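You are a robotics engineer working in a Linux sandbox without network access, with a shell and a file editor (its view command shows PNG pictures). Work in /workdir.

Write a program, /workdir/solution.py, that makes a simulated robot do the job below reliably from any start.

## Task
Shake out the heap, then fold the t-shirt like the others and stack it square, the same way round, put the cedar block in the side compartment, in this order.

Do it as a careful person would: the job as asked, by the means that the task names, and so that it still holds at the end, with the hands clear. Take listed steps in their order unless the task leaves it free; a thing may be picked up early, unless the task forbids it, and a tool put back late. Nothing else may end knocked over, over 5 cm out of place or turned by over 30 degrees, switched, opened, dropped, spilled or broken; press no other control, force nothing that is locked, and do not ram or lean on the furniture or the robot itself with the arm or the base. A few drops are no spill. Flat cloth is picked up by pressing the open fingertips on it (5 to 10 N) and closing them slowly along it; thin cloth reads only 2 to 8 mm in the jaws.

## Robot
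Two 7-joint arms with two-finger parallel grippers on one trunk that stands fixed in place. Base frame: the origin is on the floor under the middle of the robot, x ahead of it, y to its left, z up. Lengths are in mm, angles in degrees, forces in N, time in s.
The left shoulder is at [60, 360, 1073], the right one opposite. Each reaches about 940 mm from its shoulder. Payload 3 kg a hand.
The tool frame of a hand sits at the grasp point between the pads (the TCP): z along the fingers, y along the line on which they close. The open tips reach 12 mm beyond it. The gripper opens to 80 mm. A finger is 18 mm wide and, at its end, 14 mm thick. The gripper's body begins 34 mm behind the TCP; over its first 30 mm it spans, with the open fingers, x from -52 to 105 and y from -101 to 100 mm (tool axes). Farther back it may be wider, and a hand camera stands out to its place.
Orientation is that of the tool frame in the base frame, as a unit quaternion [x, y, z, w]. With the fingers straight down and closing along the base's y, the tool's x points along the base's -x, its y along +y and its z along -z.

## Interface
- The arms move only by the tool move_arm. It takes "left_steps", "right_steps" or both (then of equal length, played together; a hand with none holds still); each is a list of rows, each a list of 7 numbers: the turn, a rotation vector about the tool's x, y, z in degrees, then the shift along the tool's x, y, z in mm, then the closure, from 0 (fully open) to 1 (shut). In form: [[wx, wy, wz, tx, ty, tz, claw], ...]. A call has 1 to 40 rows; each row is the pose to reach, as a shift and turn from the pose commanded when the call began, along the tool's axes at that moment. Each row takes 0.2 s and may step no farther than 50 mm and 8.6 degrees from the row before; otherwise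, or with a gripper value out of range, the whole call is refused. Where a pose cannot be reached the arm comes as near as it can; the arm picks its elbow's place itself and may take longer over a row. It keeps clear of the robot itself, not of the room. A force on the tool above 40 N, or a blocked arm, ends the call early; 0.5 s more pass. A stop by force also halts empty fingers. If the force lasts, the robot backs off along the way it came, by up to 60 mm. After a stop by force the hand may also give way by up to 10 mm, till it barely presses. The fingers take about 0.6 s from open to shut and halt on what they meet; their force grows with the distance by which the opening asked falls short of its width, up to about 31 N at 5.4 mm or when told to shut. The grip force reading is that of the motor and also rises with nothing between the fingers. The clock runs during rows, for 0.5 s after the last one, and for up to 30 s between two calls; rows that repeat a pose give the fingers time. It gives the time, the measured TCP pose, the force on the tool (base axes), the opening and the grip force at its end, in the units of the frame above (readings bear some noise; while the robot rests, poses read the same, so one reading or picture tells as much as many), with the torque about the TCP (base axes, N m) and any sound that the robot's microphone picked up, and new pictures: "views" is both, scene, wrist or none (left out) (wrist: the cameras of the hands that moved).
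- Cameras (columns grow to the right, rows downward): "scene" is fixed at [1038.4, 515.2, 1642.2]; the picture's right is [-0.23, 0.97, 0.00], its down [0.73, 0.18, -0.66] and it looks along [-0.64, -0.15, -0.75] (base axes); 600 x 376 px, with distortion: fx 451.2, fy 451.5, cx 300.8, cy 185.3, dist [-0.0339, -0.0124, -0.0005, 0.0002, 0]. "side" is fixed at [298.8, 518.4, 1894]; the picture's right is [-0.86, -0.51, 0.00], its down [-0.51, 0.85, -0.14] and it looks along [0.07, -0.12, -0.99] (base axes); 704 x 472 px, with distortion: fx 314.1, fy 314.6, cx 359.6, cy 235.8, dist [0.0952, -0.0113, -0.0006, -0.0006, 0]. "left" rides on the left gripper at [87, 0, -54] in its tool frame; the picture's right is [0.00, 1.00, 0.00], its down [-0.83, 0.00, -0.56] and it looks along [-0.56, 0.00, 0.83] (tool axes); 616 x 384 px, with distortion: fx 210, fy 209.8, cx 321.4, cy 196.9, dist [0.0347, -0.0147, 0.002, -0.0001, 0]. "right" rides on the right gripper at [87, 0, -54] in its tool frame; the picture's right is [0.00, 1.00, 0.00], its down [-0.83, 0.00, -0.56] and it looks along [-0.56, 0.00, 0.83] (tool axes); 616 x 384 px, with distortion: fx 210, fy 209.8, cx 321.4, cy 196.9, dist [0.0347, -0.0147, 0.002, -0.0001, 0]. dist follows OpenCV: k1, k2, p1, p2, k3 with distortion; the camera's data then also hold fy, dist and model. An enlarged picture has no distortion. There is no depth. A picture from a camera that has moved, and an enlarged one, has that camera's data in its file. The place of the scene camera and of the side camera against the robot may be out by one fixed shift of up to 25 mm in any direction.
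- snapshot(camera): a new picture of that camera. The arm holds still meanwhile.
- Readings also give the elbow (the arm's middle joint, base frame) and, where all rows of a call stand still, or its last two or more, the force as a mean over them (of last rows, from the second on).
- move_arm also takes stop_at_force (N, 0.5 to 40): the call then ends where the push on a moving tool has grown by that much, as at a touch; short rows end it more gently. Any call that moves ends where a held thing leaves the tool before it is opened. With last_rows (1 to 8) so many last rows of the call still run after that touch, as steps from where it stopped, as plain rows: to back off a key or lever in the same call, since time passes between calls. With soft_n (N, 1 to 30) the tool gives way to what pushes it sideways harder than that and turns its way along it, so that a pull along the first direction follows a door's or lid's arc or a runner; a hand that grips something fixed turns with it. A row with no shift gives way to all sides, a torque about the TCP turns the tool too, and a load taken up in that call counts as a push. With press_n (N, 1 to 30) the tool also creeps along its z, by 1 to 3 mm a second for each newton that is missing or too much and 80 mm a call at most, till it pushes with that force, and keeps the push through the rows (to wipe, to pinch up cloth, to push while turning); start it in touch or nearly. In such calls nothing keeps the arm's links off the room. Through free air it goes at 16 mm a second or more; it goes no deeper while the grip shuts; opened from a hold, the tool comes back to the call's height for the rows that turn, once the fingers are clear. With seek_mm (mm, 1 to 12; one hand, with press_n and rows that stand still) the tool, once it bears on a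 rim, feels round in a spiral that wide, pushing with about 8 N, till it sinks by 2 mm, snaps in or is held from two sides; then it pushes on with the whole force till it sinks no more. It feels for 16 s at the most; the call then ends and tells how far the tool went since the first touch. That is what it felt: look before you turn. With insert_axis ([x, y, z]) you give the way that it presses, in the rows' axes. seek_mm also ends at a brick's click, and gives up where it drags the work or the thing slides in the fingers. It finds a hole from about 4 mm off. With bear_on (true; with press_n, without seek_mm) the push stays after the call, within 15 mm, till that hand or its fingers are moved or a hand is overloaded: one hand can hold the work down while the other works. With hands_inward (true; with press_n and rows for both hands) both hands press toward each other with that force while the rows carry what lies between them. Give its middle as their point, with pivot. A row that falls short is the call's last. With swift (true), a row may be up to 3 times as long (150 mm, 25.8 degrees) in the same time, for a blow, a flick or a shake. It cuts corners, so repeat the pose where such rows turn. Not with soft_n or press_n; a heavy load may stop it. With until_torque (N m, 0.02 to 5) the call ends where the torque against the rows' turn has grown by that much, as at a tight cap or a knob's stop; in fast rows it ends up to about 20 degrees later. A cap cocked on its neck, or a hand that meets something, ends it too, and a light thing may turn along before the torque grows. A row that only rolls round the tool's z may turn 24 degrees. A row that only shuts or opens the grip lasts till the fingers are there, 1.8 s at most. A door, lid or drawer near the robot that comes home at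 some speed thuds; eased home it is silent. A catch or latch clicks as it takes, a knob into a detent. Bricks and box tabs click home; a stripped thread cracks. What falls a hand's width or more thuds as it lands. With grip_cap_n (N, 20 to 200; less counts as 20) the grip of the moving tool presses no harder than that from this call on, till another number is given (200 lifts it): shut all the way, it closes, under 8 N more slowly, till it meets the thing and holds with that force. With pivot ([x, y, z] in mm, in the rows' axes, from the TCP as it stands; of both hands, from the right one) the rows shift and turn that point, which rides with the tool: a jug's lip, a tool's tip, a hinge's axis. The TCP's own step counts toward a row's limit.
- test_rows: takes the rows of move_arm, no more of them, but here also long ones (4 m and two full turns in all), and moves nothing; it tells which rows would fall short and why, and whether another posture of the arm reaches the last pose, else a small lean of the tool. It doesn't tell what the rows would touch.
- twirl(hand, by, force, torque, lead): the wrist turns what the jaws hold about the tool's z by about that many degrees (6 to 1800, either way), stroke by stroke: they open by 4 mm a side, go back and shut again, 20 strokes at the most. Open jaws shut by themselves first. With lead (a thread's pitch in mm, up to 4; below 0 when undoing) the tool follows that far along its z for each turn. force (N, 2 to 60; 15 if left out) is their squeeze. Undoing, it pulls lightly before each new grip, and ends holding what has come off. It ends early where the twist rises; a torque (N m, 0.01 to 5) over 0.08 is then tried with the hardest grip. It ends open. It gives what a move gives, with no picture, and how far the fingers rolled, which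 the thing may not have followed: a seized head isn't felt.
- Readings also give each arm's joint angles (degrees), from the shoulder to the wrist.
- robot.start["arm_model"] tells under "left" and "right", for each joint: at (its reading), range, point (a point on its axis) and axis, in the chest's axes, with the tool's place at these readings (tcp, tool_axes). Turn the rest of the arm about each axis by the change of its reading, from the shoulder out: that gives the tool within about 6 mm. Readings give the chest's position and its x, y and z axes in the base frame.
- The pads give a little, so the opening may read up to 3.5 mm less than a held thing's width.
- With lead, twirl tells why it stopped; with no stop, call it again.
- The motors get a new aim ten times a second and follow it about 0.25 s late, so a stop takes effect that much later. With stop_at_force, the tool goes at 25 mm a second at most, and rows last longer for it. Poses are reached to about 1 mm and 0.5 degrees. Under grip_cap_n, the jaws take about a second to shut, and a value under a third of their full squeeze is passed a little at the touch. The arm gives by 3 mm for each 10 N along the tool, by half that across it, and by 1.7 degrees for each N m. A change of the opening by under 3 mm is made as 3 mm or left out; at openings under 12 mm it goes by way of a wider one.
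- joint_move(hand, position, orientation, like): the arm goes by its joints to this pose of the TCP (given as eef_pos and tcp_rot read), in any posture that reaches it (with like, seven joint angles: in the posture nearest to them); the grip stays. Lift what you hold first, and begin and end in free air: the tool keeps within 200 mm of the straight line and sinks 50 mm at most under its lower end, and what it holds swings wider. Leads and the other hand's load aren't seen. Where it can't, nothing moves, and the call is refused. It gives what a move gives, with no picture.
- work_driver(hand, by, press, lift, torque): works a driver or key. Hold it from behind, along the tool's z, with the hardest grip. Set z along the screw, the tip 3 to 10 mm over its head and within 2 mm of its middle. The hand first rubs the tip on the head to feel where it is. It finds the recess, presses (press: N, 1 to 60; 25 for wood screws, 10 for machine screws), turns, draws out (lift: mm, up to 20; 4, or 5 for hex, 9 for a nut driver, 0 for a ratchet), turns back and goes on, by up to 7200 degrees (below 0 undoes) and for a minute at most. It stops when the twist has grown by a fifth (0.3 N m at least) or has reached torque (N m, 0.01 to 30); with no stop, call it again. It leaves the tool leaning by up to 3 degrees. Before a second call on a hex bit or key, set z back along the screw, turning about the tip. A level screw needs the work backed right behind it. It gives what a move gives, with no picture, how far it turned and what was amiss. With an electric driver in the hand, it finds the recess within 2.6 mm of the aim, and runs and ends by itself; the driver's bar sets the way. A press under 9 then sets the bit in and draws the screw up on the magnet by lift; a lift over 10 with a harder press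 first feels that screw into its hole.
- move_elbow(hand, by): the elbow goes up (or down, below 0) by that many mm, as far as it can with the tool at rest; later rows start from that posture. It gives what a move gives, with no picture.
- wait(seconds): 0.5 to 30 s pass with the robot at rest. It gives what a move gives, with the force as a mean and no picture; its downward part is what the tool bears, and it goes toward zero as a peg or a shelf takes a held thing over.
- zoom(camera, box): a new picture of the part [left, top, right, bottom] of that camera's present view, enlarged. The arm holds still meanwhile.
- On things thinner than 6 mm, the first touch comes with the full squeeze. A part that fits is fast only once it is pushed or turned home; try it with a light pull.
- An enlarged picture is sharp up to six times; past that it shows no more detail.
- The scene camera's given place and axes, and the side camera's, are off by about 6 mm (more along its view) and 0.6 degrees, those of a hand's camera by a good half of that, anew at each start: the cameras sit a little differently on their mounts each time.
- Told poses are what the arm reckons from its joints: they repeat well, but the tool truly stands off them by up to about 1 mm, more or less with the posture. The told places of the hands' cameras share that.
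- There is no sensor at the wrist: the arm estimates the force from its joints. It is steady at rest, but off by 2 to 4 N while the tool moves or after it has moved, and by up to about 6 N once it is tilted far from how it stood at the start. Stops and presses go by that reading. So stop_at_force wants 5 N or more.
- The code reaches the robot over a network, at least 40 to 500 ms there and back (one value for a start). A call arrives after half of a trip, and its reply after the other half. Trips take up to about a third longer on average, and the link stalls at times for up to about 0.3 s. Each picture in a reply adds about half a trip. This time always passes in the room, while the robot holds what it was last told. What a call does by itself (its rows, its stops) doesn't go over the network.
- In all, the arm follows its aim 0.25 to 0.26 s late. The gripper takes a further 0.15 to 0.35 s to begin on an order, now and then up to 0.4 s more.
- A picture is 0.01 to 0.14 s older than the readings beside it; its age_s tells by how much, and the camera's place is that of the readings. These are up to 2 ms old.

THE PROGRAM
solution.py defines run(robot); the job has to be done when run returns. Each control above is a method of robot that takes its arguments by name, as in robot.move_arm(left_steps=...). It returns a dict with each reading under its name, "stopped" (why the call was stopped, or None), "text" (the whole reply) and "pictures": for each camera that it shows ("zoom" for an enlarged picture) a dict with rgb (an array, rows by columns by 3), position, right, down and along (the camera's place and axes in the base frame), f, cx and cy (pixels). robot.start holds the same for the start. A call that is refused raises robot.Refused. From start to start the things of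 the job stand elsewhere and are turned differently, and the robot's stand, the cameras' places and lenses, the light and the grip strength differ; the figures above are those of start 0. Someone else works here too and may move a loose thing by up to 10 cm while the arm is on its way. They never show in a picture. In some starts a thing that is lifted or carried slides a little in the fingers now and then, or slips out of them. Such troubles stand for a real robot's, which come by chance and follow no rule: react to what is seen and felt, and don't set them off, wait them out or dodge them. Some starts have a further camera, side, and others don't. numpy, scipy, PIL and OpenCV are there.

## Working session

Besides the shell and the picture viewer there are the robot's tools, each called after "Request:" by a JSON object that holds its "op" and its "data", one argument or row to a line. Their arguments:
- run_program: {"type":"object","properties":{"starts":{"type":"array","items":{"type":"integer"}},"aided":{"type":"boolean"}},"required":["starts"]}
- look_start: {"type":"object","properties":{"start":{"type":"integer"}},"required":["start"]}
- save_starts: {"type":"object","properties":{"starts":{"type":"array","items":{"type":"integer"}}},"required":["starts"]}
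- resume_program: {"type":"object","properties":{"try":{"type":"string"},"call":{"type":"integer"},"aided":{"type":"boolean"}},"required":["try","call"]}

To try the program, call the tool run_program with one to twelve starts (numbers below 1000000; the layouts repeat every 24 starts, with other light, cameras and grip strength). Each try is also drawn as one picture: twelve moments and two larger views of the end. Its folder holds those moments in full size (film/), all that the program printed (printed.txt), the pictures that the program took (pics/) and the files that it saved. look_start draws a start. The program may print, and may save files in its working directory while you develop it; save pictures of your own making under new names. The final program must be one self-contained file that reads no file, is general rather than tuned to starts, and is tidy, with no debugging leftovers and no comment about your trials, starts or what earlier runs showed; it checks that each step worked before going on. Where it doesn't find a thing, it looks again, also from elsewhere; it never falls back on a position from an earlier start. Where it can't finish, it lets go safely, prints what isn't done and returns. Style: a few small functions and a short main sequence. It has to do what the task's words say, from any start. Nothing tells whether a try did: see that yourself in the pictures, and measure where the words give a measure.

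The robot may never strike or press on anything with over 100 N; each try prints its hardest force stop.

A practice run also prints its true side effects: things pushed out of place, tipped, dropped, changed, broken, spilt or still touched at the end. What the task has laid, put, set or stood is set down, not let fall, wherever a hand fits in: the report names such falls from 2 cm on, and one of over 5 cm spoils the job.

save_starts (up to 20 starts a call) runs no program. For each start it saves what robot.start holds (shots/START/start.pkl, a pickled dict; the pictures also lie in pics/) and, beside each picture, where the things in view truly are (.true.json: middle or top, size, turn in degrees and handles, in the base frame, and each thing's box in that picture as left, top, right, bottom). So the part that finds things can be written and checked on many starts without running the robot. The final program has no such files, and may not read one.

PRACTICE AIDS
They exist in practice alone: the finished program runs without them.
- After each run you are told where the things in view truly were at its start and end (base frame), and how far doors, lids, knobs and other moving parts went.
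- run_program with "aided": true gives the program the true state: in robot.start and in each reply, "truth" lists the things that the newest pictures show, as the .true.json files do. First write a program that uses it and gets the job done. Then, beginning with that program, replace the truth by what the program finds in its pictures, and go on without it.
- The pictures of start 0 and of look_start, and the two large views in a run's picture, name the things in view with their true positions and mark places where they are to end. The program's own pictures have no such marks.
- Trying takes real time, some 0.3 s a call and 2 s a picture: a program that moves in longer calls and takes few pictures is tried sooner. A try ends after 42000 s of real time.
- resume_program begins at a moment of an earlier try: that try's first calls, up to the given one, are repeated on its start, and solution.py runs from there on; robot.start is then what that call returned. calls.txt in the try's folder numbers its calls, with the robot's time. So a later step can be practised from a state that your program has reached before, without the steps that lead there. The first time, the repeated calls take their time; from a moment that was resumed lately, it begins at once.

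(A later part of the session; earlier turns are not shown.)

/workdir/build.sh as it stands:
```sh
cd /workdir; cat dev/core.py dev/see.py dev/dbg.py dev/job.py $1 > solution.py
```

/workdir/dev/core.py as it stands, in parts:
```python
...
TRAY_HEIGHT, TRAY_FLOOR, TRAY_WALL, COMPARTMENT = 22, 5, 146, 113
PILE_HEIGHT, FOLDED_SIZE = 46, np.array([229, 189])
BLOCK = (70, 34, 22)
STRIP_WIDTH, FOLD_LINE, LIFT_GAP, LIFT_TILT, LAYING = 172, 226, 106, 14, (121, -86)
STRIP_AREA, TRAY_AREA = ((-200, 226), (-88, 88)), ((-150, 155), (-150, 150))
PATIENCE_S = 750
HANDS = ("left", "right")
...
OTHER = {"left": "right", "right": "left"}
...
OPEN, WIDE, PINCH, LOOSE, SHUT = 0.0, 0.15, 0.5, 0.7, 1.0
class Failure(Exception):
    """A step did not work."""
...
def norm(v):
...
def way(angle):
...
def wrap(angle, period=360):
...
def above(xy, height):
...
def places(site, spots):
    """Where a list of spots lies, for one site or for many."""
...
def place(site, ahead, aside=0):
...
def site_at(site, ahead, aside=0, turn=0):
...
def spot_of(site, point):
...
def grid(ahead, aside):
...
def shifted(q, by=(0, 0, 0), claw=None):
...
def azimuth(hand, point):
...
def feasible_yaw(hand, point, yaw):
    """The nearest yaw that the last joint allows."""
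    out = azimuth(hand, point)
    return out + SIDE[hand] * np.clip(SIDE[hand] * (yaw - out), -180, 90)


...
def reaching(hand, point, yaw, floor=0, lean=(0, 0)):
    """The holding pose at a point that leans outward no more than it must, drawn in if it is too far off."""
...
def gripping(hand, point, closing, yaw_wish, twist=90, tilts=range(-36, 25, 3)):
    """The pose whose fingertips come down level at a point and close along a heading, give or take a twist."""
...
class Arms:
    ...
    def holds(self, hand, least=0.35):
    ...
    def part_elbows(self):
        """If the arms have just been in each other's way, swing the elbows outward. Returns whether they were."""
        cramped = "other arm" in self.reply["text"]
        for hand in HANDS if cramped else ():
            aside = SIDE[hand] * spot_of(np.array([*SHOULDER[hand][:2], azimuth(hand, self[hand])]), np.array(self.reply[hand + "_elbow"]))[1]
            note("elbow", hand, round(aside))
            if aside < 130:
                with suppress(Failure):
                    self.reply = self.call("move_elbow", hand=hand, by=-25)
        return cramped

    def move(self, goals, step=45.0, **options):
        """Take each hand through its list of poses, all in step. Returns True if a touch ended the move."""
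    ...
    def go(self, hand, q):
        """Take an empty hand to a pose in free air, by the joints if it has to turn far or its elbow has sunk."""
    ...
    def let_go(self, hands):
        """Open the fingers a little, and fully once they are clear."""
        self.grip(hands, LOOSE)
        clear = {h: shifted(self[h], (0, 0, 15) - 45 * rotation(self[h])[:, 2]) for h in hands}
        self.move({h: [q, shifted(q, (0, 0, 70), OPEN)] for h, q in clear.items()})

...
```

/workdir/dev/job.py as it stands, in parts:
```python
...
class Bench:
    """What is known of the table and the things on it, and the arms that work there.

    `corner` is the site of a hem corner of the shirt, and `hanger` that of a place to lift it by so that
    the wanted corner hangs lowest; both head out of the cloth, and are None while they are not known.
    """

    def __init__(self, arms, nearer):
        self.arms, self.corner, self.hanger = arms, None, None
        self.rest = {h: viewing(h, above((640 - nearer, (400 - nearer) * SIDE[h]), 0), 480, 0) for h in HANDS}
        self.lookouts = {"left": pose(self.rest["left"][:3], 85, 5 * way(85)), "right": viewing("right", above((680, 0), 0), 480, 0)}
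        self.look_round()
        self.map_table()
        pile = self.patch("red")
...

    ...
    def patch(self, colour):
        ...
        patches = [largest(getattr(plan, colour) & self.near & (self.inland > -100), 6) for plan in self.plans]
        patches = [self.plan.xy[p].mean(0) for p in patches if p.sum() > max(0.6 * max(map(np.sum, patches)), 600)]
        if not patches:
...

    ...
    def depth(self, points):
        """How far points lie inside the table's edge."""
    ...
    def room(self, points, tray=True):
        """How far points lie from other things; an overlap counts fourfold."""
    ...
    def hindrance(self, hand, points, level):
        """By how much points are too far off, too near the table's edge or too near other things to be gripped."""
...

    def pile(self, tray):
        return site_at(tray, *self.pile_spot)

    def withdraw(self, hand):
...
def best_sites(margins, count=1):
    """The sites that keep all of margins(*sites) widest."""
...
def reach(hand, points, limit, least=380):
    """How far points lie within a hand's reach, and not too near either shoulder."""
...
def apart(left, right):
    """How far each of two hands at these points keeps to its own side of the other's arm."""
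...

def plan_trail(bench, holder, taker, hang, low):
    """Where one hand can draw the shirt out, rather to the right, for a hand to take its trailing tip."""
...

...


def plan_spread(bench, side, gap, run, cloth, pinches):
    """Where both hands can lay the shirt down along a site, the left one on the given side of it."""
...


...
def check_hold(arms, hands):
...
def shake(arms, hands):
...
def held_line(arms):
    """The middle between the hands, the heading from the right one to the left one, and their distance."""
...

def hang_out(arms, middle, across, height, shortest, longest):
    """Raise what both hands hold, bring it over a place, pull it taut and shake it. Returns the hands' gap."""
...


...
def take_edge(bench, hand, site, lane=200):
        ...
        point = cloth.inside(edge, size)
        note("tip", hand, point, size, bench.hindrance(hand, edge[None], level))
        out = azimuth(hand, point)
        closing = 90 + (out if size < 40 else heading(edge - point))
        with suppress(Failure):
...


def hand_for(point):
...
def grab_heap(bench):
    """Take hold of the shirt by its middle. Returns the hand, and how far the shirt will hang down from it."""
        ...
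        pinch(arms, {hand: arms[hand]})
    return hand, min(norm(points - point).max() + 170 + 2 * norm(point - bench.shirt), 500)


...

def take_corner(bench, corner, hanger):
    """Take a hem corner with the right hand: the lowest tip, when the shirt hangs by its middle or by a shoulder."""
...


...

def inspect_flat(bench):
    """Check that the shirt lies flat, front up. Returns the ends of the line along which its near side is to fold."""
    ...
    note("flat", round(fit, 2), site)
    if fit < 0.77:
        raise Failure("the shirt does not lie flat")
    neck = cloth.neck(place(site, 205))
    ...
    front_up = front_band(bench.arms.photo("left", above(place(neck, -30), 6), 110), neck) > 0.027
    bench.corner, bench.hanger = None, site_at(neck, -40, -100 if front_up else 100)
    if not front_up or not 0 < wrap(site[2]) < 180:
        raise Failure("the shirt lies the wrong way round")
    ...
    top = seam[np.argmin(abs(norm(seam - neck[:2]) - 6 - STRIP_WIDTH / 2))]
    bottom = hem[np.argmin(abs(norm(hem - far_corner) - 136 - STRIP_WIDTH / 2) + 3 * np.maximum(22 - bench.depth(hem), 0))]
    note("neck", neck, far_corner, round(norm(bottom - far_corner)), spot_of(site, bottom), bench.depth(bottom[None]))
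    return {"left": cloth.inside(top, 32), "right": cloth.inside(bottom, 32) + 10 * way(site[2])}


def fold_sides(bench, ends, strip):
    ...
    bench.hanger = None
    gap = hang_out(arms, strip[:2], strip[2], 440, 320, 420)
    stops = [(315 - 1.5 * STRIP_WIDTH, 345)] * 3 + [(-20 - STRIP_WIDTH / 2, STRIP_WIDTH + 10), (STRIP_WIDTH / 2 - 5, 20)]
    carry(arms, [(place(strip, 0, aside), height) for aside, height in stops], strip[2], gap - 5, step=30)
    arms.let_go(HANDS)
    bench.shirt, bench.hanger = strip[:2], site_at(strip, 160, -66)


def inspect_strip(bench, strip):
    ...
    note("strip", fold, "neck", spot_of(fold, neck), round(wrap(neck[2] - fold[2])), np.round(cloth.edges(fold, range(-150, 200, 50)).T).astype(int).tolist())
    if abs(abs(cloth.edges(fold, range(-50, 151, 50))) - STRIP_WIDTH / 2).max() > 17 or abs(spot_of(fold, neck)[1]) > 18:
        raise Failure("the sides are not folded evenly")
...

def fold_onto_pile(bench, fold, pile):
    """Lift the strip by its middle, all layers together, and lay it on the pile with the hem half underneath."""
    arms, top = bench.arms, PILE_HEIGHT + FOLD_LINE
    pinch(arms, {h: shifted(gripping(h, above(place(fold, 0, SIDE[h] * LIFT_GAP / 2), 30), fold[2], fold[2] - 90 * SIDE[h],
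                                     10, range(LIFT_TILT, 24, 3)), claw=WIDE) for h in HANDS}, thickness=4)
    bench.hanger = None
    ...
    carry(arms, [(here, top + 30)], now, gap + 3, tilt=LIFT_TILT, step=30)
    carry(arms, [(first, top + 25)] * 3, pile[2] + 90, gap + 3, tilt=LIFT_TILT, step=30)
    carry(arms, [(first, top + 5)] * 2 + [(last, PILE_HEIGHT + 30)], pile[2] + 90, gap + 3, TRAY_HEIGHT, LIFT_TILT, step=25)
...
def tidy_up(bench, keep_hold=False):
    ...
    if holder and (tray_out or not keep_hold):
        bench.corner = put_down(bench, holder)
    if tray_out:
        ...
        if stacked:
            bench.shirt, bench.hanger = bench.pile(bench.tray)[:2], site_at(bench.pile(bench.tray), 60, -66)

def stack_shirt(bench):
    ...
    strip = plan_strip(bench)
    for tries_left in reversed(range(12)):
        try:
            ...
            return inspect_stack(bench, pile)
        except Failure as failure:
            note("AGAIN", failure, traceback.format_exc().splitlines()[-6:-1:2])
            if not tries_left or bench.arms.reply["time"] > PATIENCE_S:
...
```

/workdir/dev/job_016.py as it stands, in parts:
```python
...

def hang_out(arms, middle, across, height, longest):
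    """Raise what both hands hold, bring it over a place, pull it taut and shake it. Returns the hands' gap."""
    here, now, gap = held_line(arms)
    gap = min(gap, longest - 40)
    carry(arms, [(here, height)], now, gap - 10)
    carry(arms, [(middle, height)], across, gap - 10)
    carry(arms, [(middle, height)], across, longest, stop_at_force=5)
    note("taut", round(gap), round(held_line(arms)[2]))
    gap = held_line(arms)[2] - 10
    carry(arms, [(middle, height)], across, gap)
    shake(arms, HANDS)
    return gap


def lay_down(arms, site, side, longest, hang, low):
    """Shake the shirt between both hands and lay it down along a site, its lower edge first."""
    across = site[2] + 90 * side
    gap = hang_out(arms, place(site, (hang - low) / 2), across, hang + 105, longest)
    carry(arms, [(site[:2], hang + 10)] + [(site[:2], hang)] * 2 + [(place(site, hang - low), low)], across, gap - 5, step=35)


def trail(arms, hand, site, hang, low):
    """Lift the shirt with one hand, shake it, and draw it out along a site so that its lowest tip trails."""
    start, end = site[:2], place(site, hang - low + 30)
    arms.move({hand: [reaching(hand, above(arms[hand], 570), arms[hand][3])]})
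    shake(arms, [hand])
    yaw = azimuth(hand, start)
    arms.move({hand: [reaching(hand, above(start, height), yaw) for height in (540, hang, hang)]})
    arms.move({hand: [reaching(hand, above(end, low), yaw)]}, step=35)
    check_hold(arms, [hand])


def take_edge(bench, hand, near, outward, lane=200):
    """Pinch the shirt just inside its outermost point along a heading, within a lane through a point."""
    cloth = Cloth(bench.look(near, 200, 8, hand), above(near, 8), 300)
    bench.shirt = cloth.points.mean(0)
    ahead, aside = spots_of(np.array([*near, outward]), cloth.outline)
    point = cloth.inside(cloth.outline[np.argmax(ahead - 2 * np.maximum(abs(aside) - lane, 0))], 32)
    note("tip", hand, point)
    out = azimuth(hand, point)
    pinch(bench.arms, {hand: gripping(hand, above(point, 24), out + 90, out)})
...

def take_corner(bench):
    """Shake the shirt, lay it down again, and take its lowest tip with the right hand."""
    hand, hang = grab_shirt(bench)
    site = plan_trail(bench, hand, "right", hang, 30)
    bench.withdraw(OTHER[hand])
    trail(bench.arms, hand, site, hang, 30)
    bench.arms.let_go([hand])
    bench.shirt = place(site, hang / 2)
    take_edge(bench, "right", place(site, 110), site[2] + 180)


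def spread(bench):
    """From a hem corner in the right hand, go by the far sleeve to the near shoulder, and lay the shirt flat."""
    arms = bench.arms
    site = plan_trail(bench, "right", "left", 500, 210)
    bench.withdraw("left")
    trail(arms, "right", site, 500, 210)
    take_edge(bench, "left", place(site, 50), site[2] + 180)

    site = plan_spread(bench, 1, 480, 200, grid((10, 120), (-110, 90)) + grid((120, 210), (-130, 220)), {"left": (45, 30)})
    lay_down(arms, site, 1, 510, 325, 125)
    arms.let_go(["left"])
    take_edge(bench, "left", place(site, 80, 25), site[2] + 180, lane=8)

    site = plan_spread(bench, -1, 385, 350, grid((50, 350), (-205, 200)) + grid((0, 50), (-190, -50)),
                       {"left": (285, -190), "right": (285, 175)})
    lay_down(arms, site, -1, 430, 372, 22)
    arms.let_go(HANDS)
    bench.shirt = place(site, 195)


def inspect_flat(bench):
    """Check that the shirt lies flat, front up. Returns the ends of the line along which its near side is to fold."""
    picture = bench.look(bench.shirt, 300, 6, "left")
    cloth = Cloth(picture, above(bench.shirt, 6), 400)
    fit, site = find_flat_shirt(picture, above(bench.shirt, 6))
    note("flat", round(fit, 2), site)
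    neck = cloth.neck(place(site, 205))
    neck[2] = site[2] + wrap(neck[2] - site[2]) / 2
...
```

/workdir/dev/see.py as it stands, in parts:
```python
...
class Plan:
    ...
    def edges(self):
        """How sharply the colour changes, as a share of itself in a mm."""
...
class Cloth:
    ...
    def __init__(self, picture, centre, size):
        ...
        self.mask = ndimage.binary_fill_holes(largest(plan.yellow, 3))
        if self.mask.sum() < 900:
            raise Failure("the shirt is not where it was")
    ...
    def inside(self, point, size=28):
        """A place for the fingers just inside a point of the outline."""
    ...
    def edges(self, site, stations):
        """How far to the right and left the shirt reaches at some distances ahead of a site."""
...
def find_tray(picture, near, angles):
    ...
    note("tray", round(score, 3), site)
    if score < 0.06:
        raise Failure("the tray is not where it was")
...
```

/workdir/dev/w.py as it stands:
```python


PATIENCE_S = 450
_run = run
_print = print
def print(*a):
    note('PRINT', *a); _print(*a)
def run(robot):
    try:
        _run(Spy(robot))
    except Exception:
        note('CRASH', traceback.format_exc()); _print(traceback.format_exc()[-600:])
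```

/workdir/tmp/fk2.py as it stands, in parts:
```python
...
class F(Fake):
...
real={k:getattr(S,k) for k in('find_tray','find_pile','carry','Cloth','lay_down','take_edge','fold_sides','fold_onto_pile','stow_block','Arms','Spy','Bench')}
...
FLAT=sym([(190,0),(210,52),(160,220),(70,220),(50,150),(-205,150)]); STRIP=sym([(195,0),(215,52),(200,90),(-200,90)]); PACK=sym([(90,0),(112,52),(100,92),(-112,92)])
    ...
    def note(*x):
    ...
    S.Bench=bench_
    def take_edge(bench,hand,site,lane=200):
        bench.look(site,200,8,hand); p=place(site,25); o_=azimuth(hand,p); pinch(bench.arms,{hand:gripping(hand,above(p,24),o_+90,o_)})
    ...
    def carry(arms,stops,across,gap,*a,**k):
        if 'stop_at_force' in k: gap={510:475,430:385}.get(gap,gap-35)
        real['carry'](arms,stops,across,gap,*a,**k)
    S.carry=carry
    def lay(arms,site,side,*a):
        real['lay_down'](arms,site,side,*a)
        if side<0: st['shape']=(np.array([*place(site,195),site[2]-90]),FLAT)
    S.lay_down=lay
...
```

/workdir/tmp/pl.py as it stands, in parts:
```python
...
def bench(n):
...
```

```bash
cd /workdir; cat > tmp/ed19.py <<'E'
import re
def sub(f,a,b,n=1):
    s=open(f).read(); assert s.count(a)==n,(f,a,s.count(a)); open(f,'w').write(s.replace(a,b))
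def cut(f,a,b,new):
    s=open(f).read(); i=s.index(a); j=s.index(b,i); open(f,'w').write(s[:i]+new+s[j:])
C,S,J='dev/core.py','dev/see.py','dev/job.py'
sub(C,'''STRIP_WIDTH, FOLD_LINE, LIFT_GAP, LIFT_TILT, LAYING = 172, 226, 106, 14, (121, -86)
''','''STRIP_WIDTH, FOLD_LINE, LAYING = 166, 226, (121, -86)
LIFT_GAP, LIFT_TILT, LIFT_SKEW = 106, 14, -2
''')
sub(C,'''        self.move({h: [q, shifted(q, (0, 0, 70), OPEN)] for h, q in clear.items()})''','''        with suppress(Failure):
            self.move({h: [q, shifted(q, (0, 0, 70), OPEN)] for h, q in clear.items()})''')
sub(S,'self.mask.sum() < 900','self.mask.sum() < 5500')
sub(S,'score < 0.06','score < 0.04')
sub(J,'''    `corner` is the site of a hem corner of the shirt, and `hanger` that of a place to lift it by so that
    the wanted corner hangs lowest; both head out of the cloth, and are None while they are not known.
''','''    `hanger` is the site of a shoulder of the shirt, heading out of the cloth, or None while none is known.
''')
sub(J,'self.arms, self.corner, self.hanger = arms, None, None','self.arms, self.hanger = arms, None')
sub(J,'max(map(np.sum, patches)), 600)]','max(map(np.sum, patches)), 900)]')
sub(J,'''    def pile(self, tray):''','''    def check_clear(self, point, level):
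        if self.room(point[None], tray=False)[0] < -20 and level < TRAY_HEIGHT:
            raise Failure("something else stands where the shirt seems to be")

    def pile(self, tray):''')
cut(J,'def plan_trail','def plan_spread','''def plan_trail(bench, holder, taker, run):
    """Where one hand can draw the shirt out, rather to the right, for itself or the other to take the trailing tip."""
    held_up = taker == "left"

    def margins(site):
        tip, end = places(site, [(10, 0), (50, 0)] if held_up else [(50, 0), (140, 0)]), place(site, run)
        yield from (reach(holder, site[..., :2], 900), reach(holder, end, 900 if held_up else 855), reach(taker, tip, 810))
        yield from (bench.room(places(site, grid((-45 if held_up else 0, run), (-70, 70)))), bench.depth(tip) - 50)
        yield bench.depth(end) + 60 if held_up else 2 * (bench.depth(end) - 55)
        yield norm(places(site, [(0, 0), (run, 0)]) - bench.rest[OTHER[holder]][:2]) - 260
        yield apart(tip[..., 0, :], end) - 120 if held_up else 100 - 70 * way(site[..., 2])[..., 1]
    return best_sites(margins)[0]


''')
cut(J,'def hang_out','def take_edge','''def hang_out(arms, middle, across, height, longest):
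    """Raise what both hands hold, bring it over a place, pull it taut and shake it. Returns its taut length."""
    here, now, gap = held_line(arms)
    gap = min(gap, longest - 40)
    carry(arms, [(here, height)], now, gap - 10)
    carry(arms, [(middle, height)], across, gap - 10)
    carry(arms, [(middle, height)], across, longest, stop_at_force=5)
    length = held_line(arms)[2]
    note("taut", round(gap), round(length))
    carry(arms, [(middle, height)], across, length - 10)
    shake(arms, HANDS)
    return length


def lay_down(arms, site, hang, low):
    """Lay what hangs between both hands down along a site, its lower edge first."""
    _, across, gap = held_line(arms)
    carry(arms, [(site[:2], hang + 10)] + [(site[:2], hang)] * 2 + [(place(site, hang - low), low)], across, gap - 5, step=35)


def trail(bench, hand, taker, hang, run, heights):
    """Lift the shirt with one hand, shake it, and draw it out so that its lowest tip trails. Returns the run's site."""
    arms, site = bench.arms, plan_trail(bench, hand, taker, run)
    bench.withdraw(OTHER[hand])
    arms.move({hand: [reaching(hand, above(arms[hand], 570), arms[hand][3])]})
    shake(arms, [hand])
    yaw = azimuth(hand, site)
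    arms.move({hand: [reaching(hand, above(site, height), yaw) for height in (540, hang, hang)]})
    bench.shirt = place(site, 0.7 * run)
    arms.move({hand: [reaching(hand, above(place(site, run), height), yaw) for height in heights]}, step=35)
    check_hold(arms, [hand])
    return site


def put_down(bench, hand, hang=480):
    """Shake the shirt with the hand that holds it, drag it straight and let go. Returns the site of its lowest tip."""
    site = trail(bench, hand, "right", hang, 350, (max(hang - 260, 30), 30))
    bench.arms.let_go([hand])
    return site_at(site, 120, turn=180)


''')
sub(J,'''        note("tip", hand, point, size, bench.hindrance(hand, edge[None], level))
''','''        note("tip", hand, point, size, bench.hindrance(hand, edge[None], level))
        bench.check_clear(point, level)
''')
sub(J,'''    out = azimuth(hand, point)
    q = shifted(gripping(hand, above(point, level + 34)''','''    bench.check_clear(point, level)
    out = azimuth(hand, point)
    q = shifted(gripping(hand, above(point, level + 34)''')
sub(J,'.max() + 170 + 2 * norm','.max() + 140 + 2 * norm')
cut(J,'def take_corner','def inspect_flat','''def take_corner(bench):
    """Take a hem corner with the right hand: the lowest tip, when the shirt hangs by its middle or by a shoulder."""
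    hanger, bench.hanger = bench.hanger, None
    if bench.arms.holds("left"):
        corner = put_down(bench, "left")
    elif hanger is None:
        corner = put_down(bench, *grab_heap(bench))
    else:
        take_edge(bench, hand_for(hanger), hanger, lane=8)
        corner = put_down(bench, hand_for(hanger))
    take_edge(bench, "right", corner)


def lay_flat(bench):
    """Shake the shirt out and lay it flat: from a hem corner by way of the far sleeve to the near shoulder."""
    arms = bench.arms
    if not arms.holds("right"):
        take_corner(bench)
    bench.hanger = None
    take_edge(bench, "left", site_at(trail(bench, "right", "left", 500, 320, [210]), 50, turn=180))
    site = plan_spread(bench, 1, 480, 200, grid((10, 120), (-110, 90)) + grid((120, 210), (-130, 220)), {"left": (45, 30)})
    length = hang_out(arms, place(site, 100), site[2] + 90, 430, 510)
    if length > DIAGONAL:
        lay_down(arms, site, 325, 125)
        arms.let_go(["left"])
        take_edge(bench, "left", site_at(site, 80, 25, 180), lane=8)
    site = plan_spread(bench, -1, 385, 323, grid((25, 325), (-205, 200)) + grid((-15, 25), (-190, -50)),
                       {"left": (260, -190), "right": (265, 165)})
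    gap = hang_out(arms, place(site, 160), site[2] - 90, 470, 430)
    lay_down(arms, site, 345, 22)
    arms.let_go(HANDS)
    bench.shirt = place(site, 170)
    if length < SLEEVE_SPAN:
        bench.hanger = site_at(site, 225, 20 - gap / 2, -90)
        raise Failure("both hem corners came up together")


''')
sub(C,'BLOCK = (70, 34, 22)\n','BLOCK = (70, 34, 22)\nDIAGONAL, SLEEVE_SPAN = 483, 450\n')
sub(J,'''    if fit < 0.77:
''','''    bench.hanger = site_at(site, 165, -145)
    if fit < 0.77:
''')
sub(J,'''    bench.corner, bench.hanger = None, site_at(neck, -40, -100 if front_up else 100)
    if not front_up or not 0 < wrap(site[2]) < 180:''','''    bench.hanger = site_at(neck, -40, -145 if front_up else 145)
    if not front_up or abs(wrap(site[2] - 85)) > 45:''')
sub(J,'np.maximum(22 - bench.depth(hem), 0)','np.maximum(34 - bench.depth(hem), 0)')
sub(J,'cloth.inside(bottom, 32) + 10 * way','cloth.inside(bottom, 32) + 30 * way')
sub(J,'gap = hang_out(arms, strip[:2], strip[2], 440, 320, 420)','length = hang_out(arms, strip[:2], strip[2], 440, 405)')
sub(J,'strip[2], gap - 5, step=30)','strip[2], length - 15, step=30)')
sub(J,'strip[:2], site_at(strip, 160, -66)','strip[:2], site_at(strip, 170, -55, -45)')
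sub(J,'''    if abs(abs(cloth.edges(fold, range(-50, 151, 50))) - STRIP_WIDTH / 2).max() > 17 or abs(spot_of(fold, neck)[1]) > 18:''','''    edges = cloth.edges(fold, range(0, 151, 50))
    if abs(abs(edges) - STRIP_WIDTH / 2).max() > 18 or np.ptp(edges, axis=1).max() > 192 or abs(spot_of(fold, neck)[1]) > 18:''')
sub(J,'''    arms, top = bench.arms, PILE_HEIGHT + FOLD_LINE
''','''    arms, top = bench.arms, PILE_HEIGHT + FOLD_LINE
    fold, across = site_at(fold, 0, turn=LIFT_SKEW), pile[2] + 90 + LIFT_SKEW
''')
sub(J,'pile[2] + 90, gap + 3','across, gap + 3',2)
sub(J,'        bench.corner = put_down(bench, holder)','        put_down(bench, holder)')
sub(J,'site_at(bench.pile(bench.tray), 60, -66)','site_at(bench.pile(bench.tray), 70, -55, -45)')
sub(J,'reversed(range(12))','reversed(range(10))')
sub(J,'''    except Failure as failure:
        print(f"Nothing is done''','''    except Exception as failure:
        print(f"Nothing is done''')
sub(J,'''        except Failure as failure:
            print(f"{undone}''','''        except Exception as failure:
            note("END", traceback.format_exc()[-500:])
            print(f"{undone}''')
E
python tmp/ed19.py && sh build.sh dev/w.py && python - <<'E'
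s=open('/workdir/tmp/fk2.py').read()
s=s.replace("gap={510:475,430:385}.get(gap,gap-35)","gap={510:int(os.environ.get('TAUT',500)),430:385}.get(gap,gap-25)")
s=s.replace("""    def lay(arms,site,side,*a):
        real['lay_down'](arms,site,side,*a)
        if side<0: st['shape']=(np.array([*place(site,195),site[2]-90]),FLAT)""","""    def lay(arms,site,hang,low):
        real['lay_down'](arms,site,hang,low)
        if low<50: st['shape']=(np.array([*place(site,170),site[2]-90]),FLAT)""")
open('/workdir/tmp/fk2.py','w').write(s)
E
python tmp/fk2.py 97 101 104 96 2>&1 | cut -c1-220
```

```text
97 A sim 208 cpu 17 worst [ 705  104 -140   53]
bench [622.8 564.1 281.5] [609.1 591.4 373.1] [ 552.6 -376.9] [477.5 -96.   10. ]
  [111 270  31] [ 396  109 -116] 35 [35 67 99 54 99 99 41 99 99 58 99 99 99 60 99 72 76 48 48 44]
  [-305  145  -96] 63 [99 99 96 63 82 73 99 99]
  [ 219  268 -146] 60 [60 99 99 64 99 65 99 91]
  [227 127 -39] 107 [99 99 99 99 99 99 99]
  [ 25 380 138] 21 [45 99 99 21 69 99 99 99 42]
flat 0.8 [654.  138.6  48.3]
neck [793.1 294.3  48.4] [ 628.1 -115.2] 219 [-206.9   69.2] [68.6]
strip [660.1 105.   31.7] neck [226.    0.2] 0 [[-89, -89, -89, -89, -89, -89, -89], [89, 89, 89, 89, 89, 89, 89]]
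  [ 394  106 -118] 42 [63 99 99 99 62 99 67 69 47 49 42]
stack [-113.   -93.6] [112.4  91.5] [225.4 185.2] misfit 4 bulge 2 [[-92, -92, -92, -92, -92], [90, 90, 90, 90, 90]]
collar -1
route ('left', array([587.2, 438.4, 371.5]), 5)
PRINT 97 A sim 208 cpu 17 worst [ 705  104 -140   53]
101 C sim 215 cpu 17 worst [ 714  104 -153   61]
bench [781.2 635.2 281. ] [766.3 661.3 372.9] [ 700.7 -380.6] [614.  -50.5 170. ]
  [ 41 133  15] [ 342   73 -122] -10 [  2   9  99  21  99  99  82  15  99   7  99  99  99  17   9  56  99  99 -10  43]
  [-299  151  -98] 60 [99 99 99 60 76 74 99 99]
  [236  81 -52] 35 [37 41 99 35 36 99 99 99]
  [157  69 -13] 83 [90 99 99 83 99 99 83]
  [119 348 171] 25 [48 38 99 28 51 99 82 99 25]
flat 0.8 [729.9 194.2  81.5]
neck [761.  401.   81.2] [847.3 -31.7] 219 [-205.5   69. ] [79.3]
strip [672.6  88.   15.4] neck [226.   -0.2] 0 [[-89, -89, -89, -89, -89, -89, -89], [89, 89, 89, 89, 89, 89, 89]]
  [ 340   72 -122] -8 [ 4 99 99 99 16  6 56 99 99 -8 43]
stack [-113.   -93.8] [112.1  92.2] [225.  186.1] misfit 4 bulge 2 [[-92, -92, -92, -92, -92], [90, 90, 90, 90, 90]]
collar -1
route ('left', array([744.4, 509.9, 371. ]), 5)
PRINT 101 C sim 215 cpu 17 worst [ 714  104 -153   61]
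104 B sim 221 cpu 21 worst [ 712  104 -142   90]
bench [622.2 867.8 269. ] [612.5 898.5 360. ] [ 553.  -136.3] [460. 191. 170.]
  [-489  120   67] [ 127   80 -119] -20 [ -2  28  98  99  99 -20  99  99 -16  24  99  99  99  99  63  99  34  40  24  31]
  [-300  142  -95] 62 [99 67 99 62 82 89 99 99]
  [-346  125  -92] 63 [99 69 99 63 77 99 99 99]
  [202 119 -29] 76 [99 99 99 76 99 99 99]
  [120 347 169] 24 [99 35 99 24 56 99 99 34 30]
flat 0.8 [580.6 451.4  79.5]
neck [618.4 657.2  79.4] [689.7 221.4] 218 [-205.6   69. ] [83.2]
strip [ 515.9 -200.5   67.8] neck [226.   -0.2] 0 [[-89, -89, -89, -89, -89, -89, -89], [89, 89, 89, 89, 89, 89, 89]]
  [ 141   79 -112] 23 [26 99 99 99 99 60 99 48 30 23 39]
stack [-113.5  -93.7] [111.7  91.9] [225.1 185.6] misfit 4 bulge 2 [[-91, -92, -92, -92, -92], [90, 90, 90, 89, 89]]
collar -1
route ('left', array([560.2, 752.8, 359. ]), 5)
PRINT 104 B sim 221 cpu 21 worst [ 712  104 -142   90]
96 I sim 224 cpu 17 worst [ 705  104 -142   95]
bench [ 82.2 875.3 320.5] [ 54.5 887.6 412.4] [780.9 123.6] [509. 282.  40.]
  [-313   37   -5] [ 108  184 -152] -20 [  4 -20  35  91  99  99  25  99  99   4  99  99  99  99  99  -4  13  -6 -14  38]
  [-554    8   68] -2 [29 99 -1  9 -2 99 99 39]
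  [-336  116 -114] 56 [58 67 83 67 56 73 99 99]
  [215 231 -56] 50 [99 50 99 59 99 69 99]
  [  0 352 125] -12 [ 99 -12  55   0  22  99  99  -9  -5]
flat 0.8 [ 447.9  567.3 -274.2]
neck [ 464.3  776.2 -274.2] [582.  350.9] 193 [-205.    43.1] [34.]
strip [646.4 105.2  45. ] neck [226.   0.] 0 [[-89, -89, -89, -89, -89, -89, -89], [89, 89, 89, 89, 89, 89, 89]]
  [ 108  184 -153] -13 [  2  99  99  99  99  99  -6  12  -5 -13  37]
stack [-113.4  -94.1] [111.8  92.4] [225.1 186.5] misfit 4 bulge 2 [[-92, -92, -92, -92, -92], [90, 90, 90, 90, 90]]
collar 0
route ('left', array([133.5, 755.3, 410.5]), 5)
PRINT 96 I sim 224 cpu 17 worst [ 705  104 -142   95]
```

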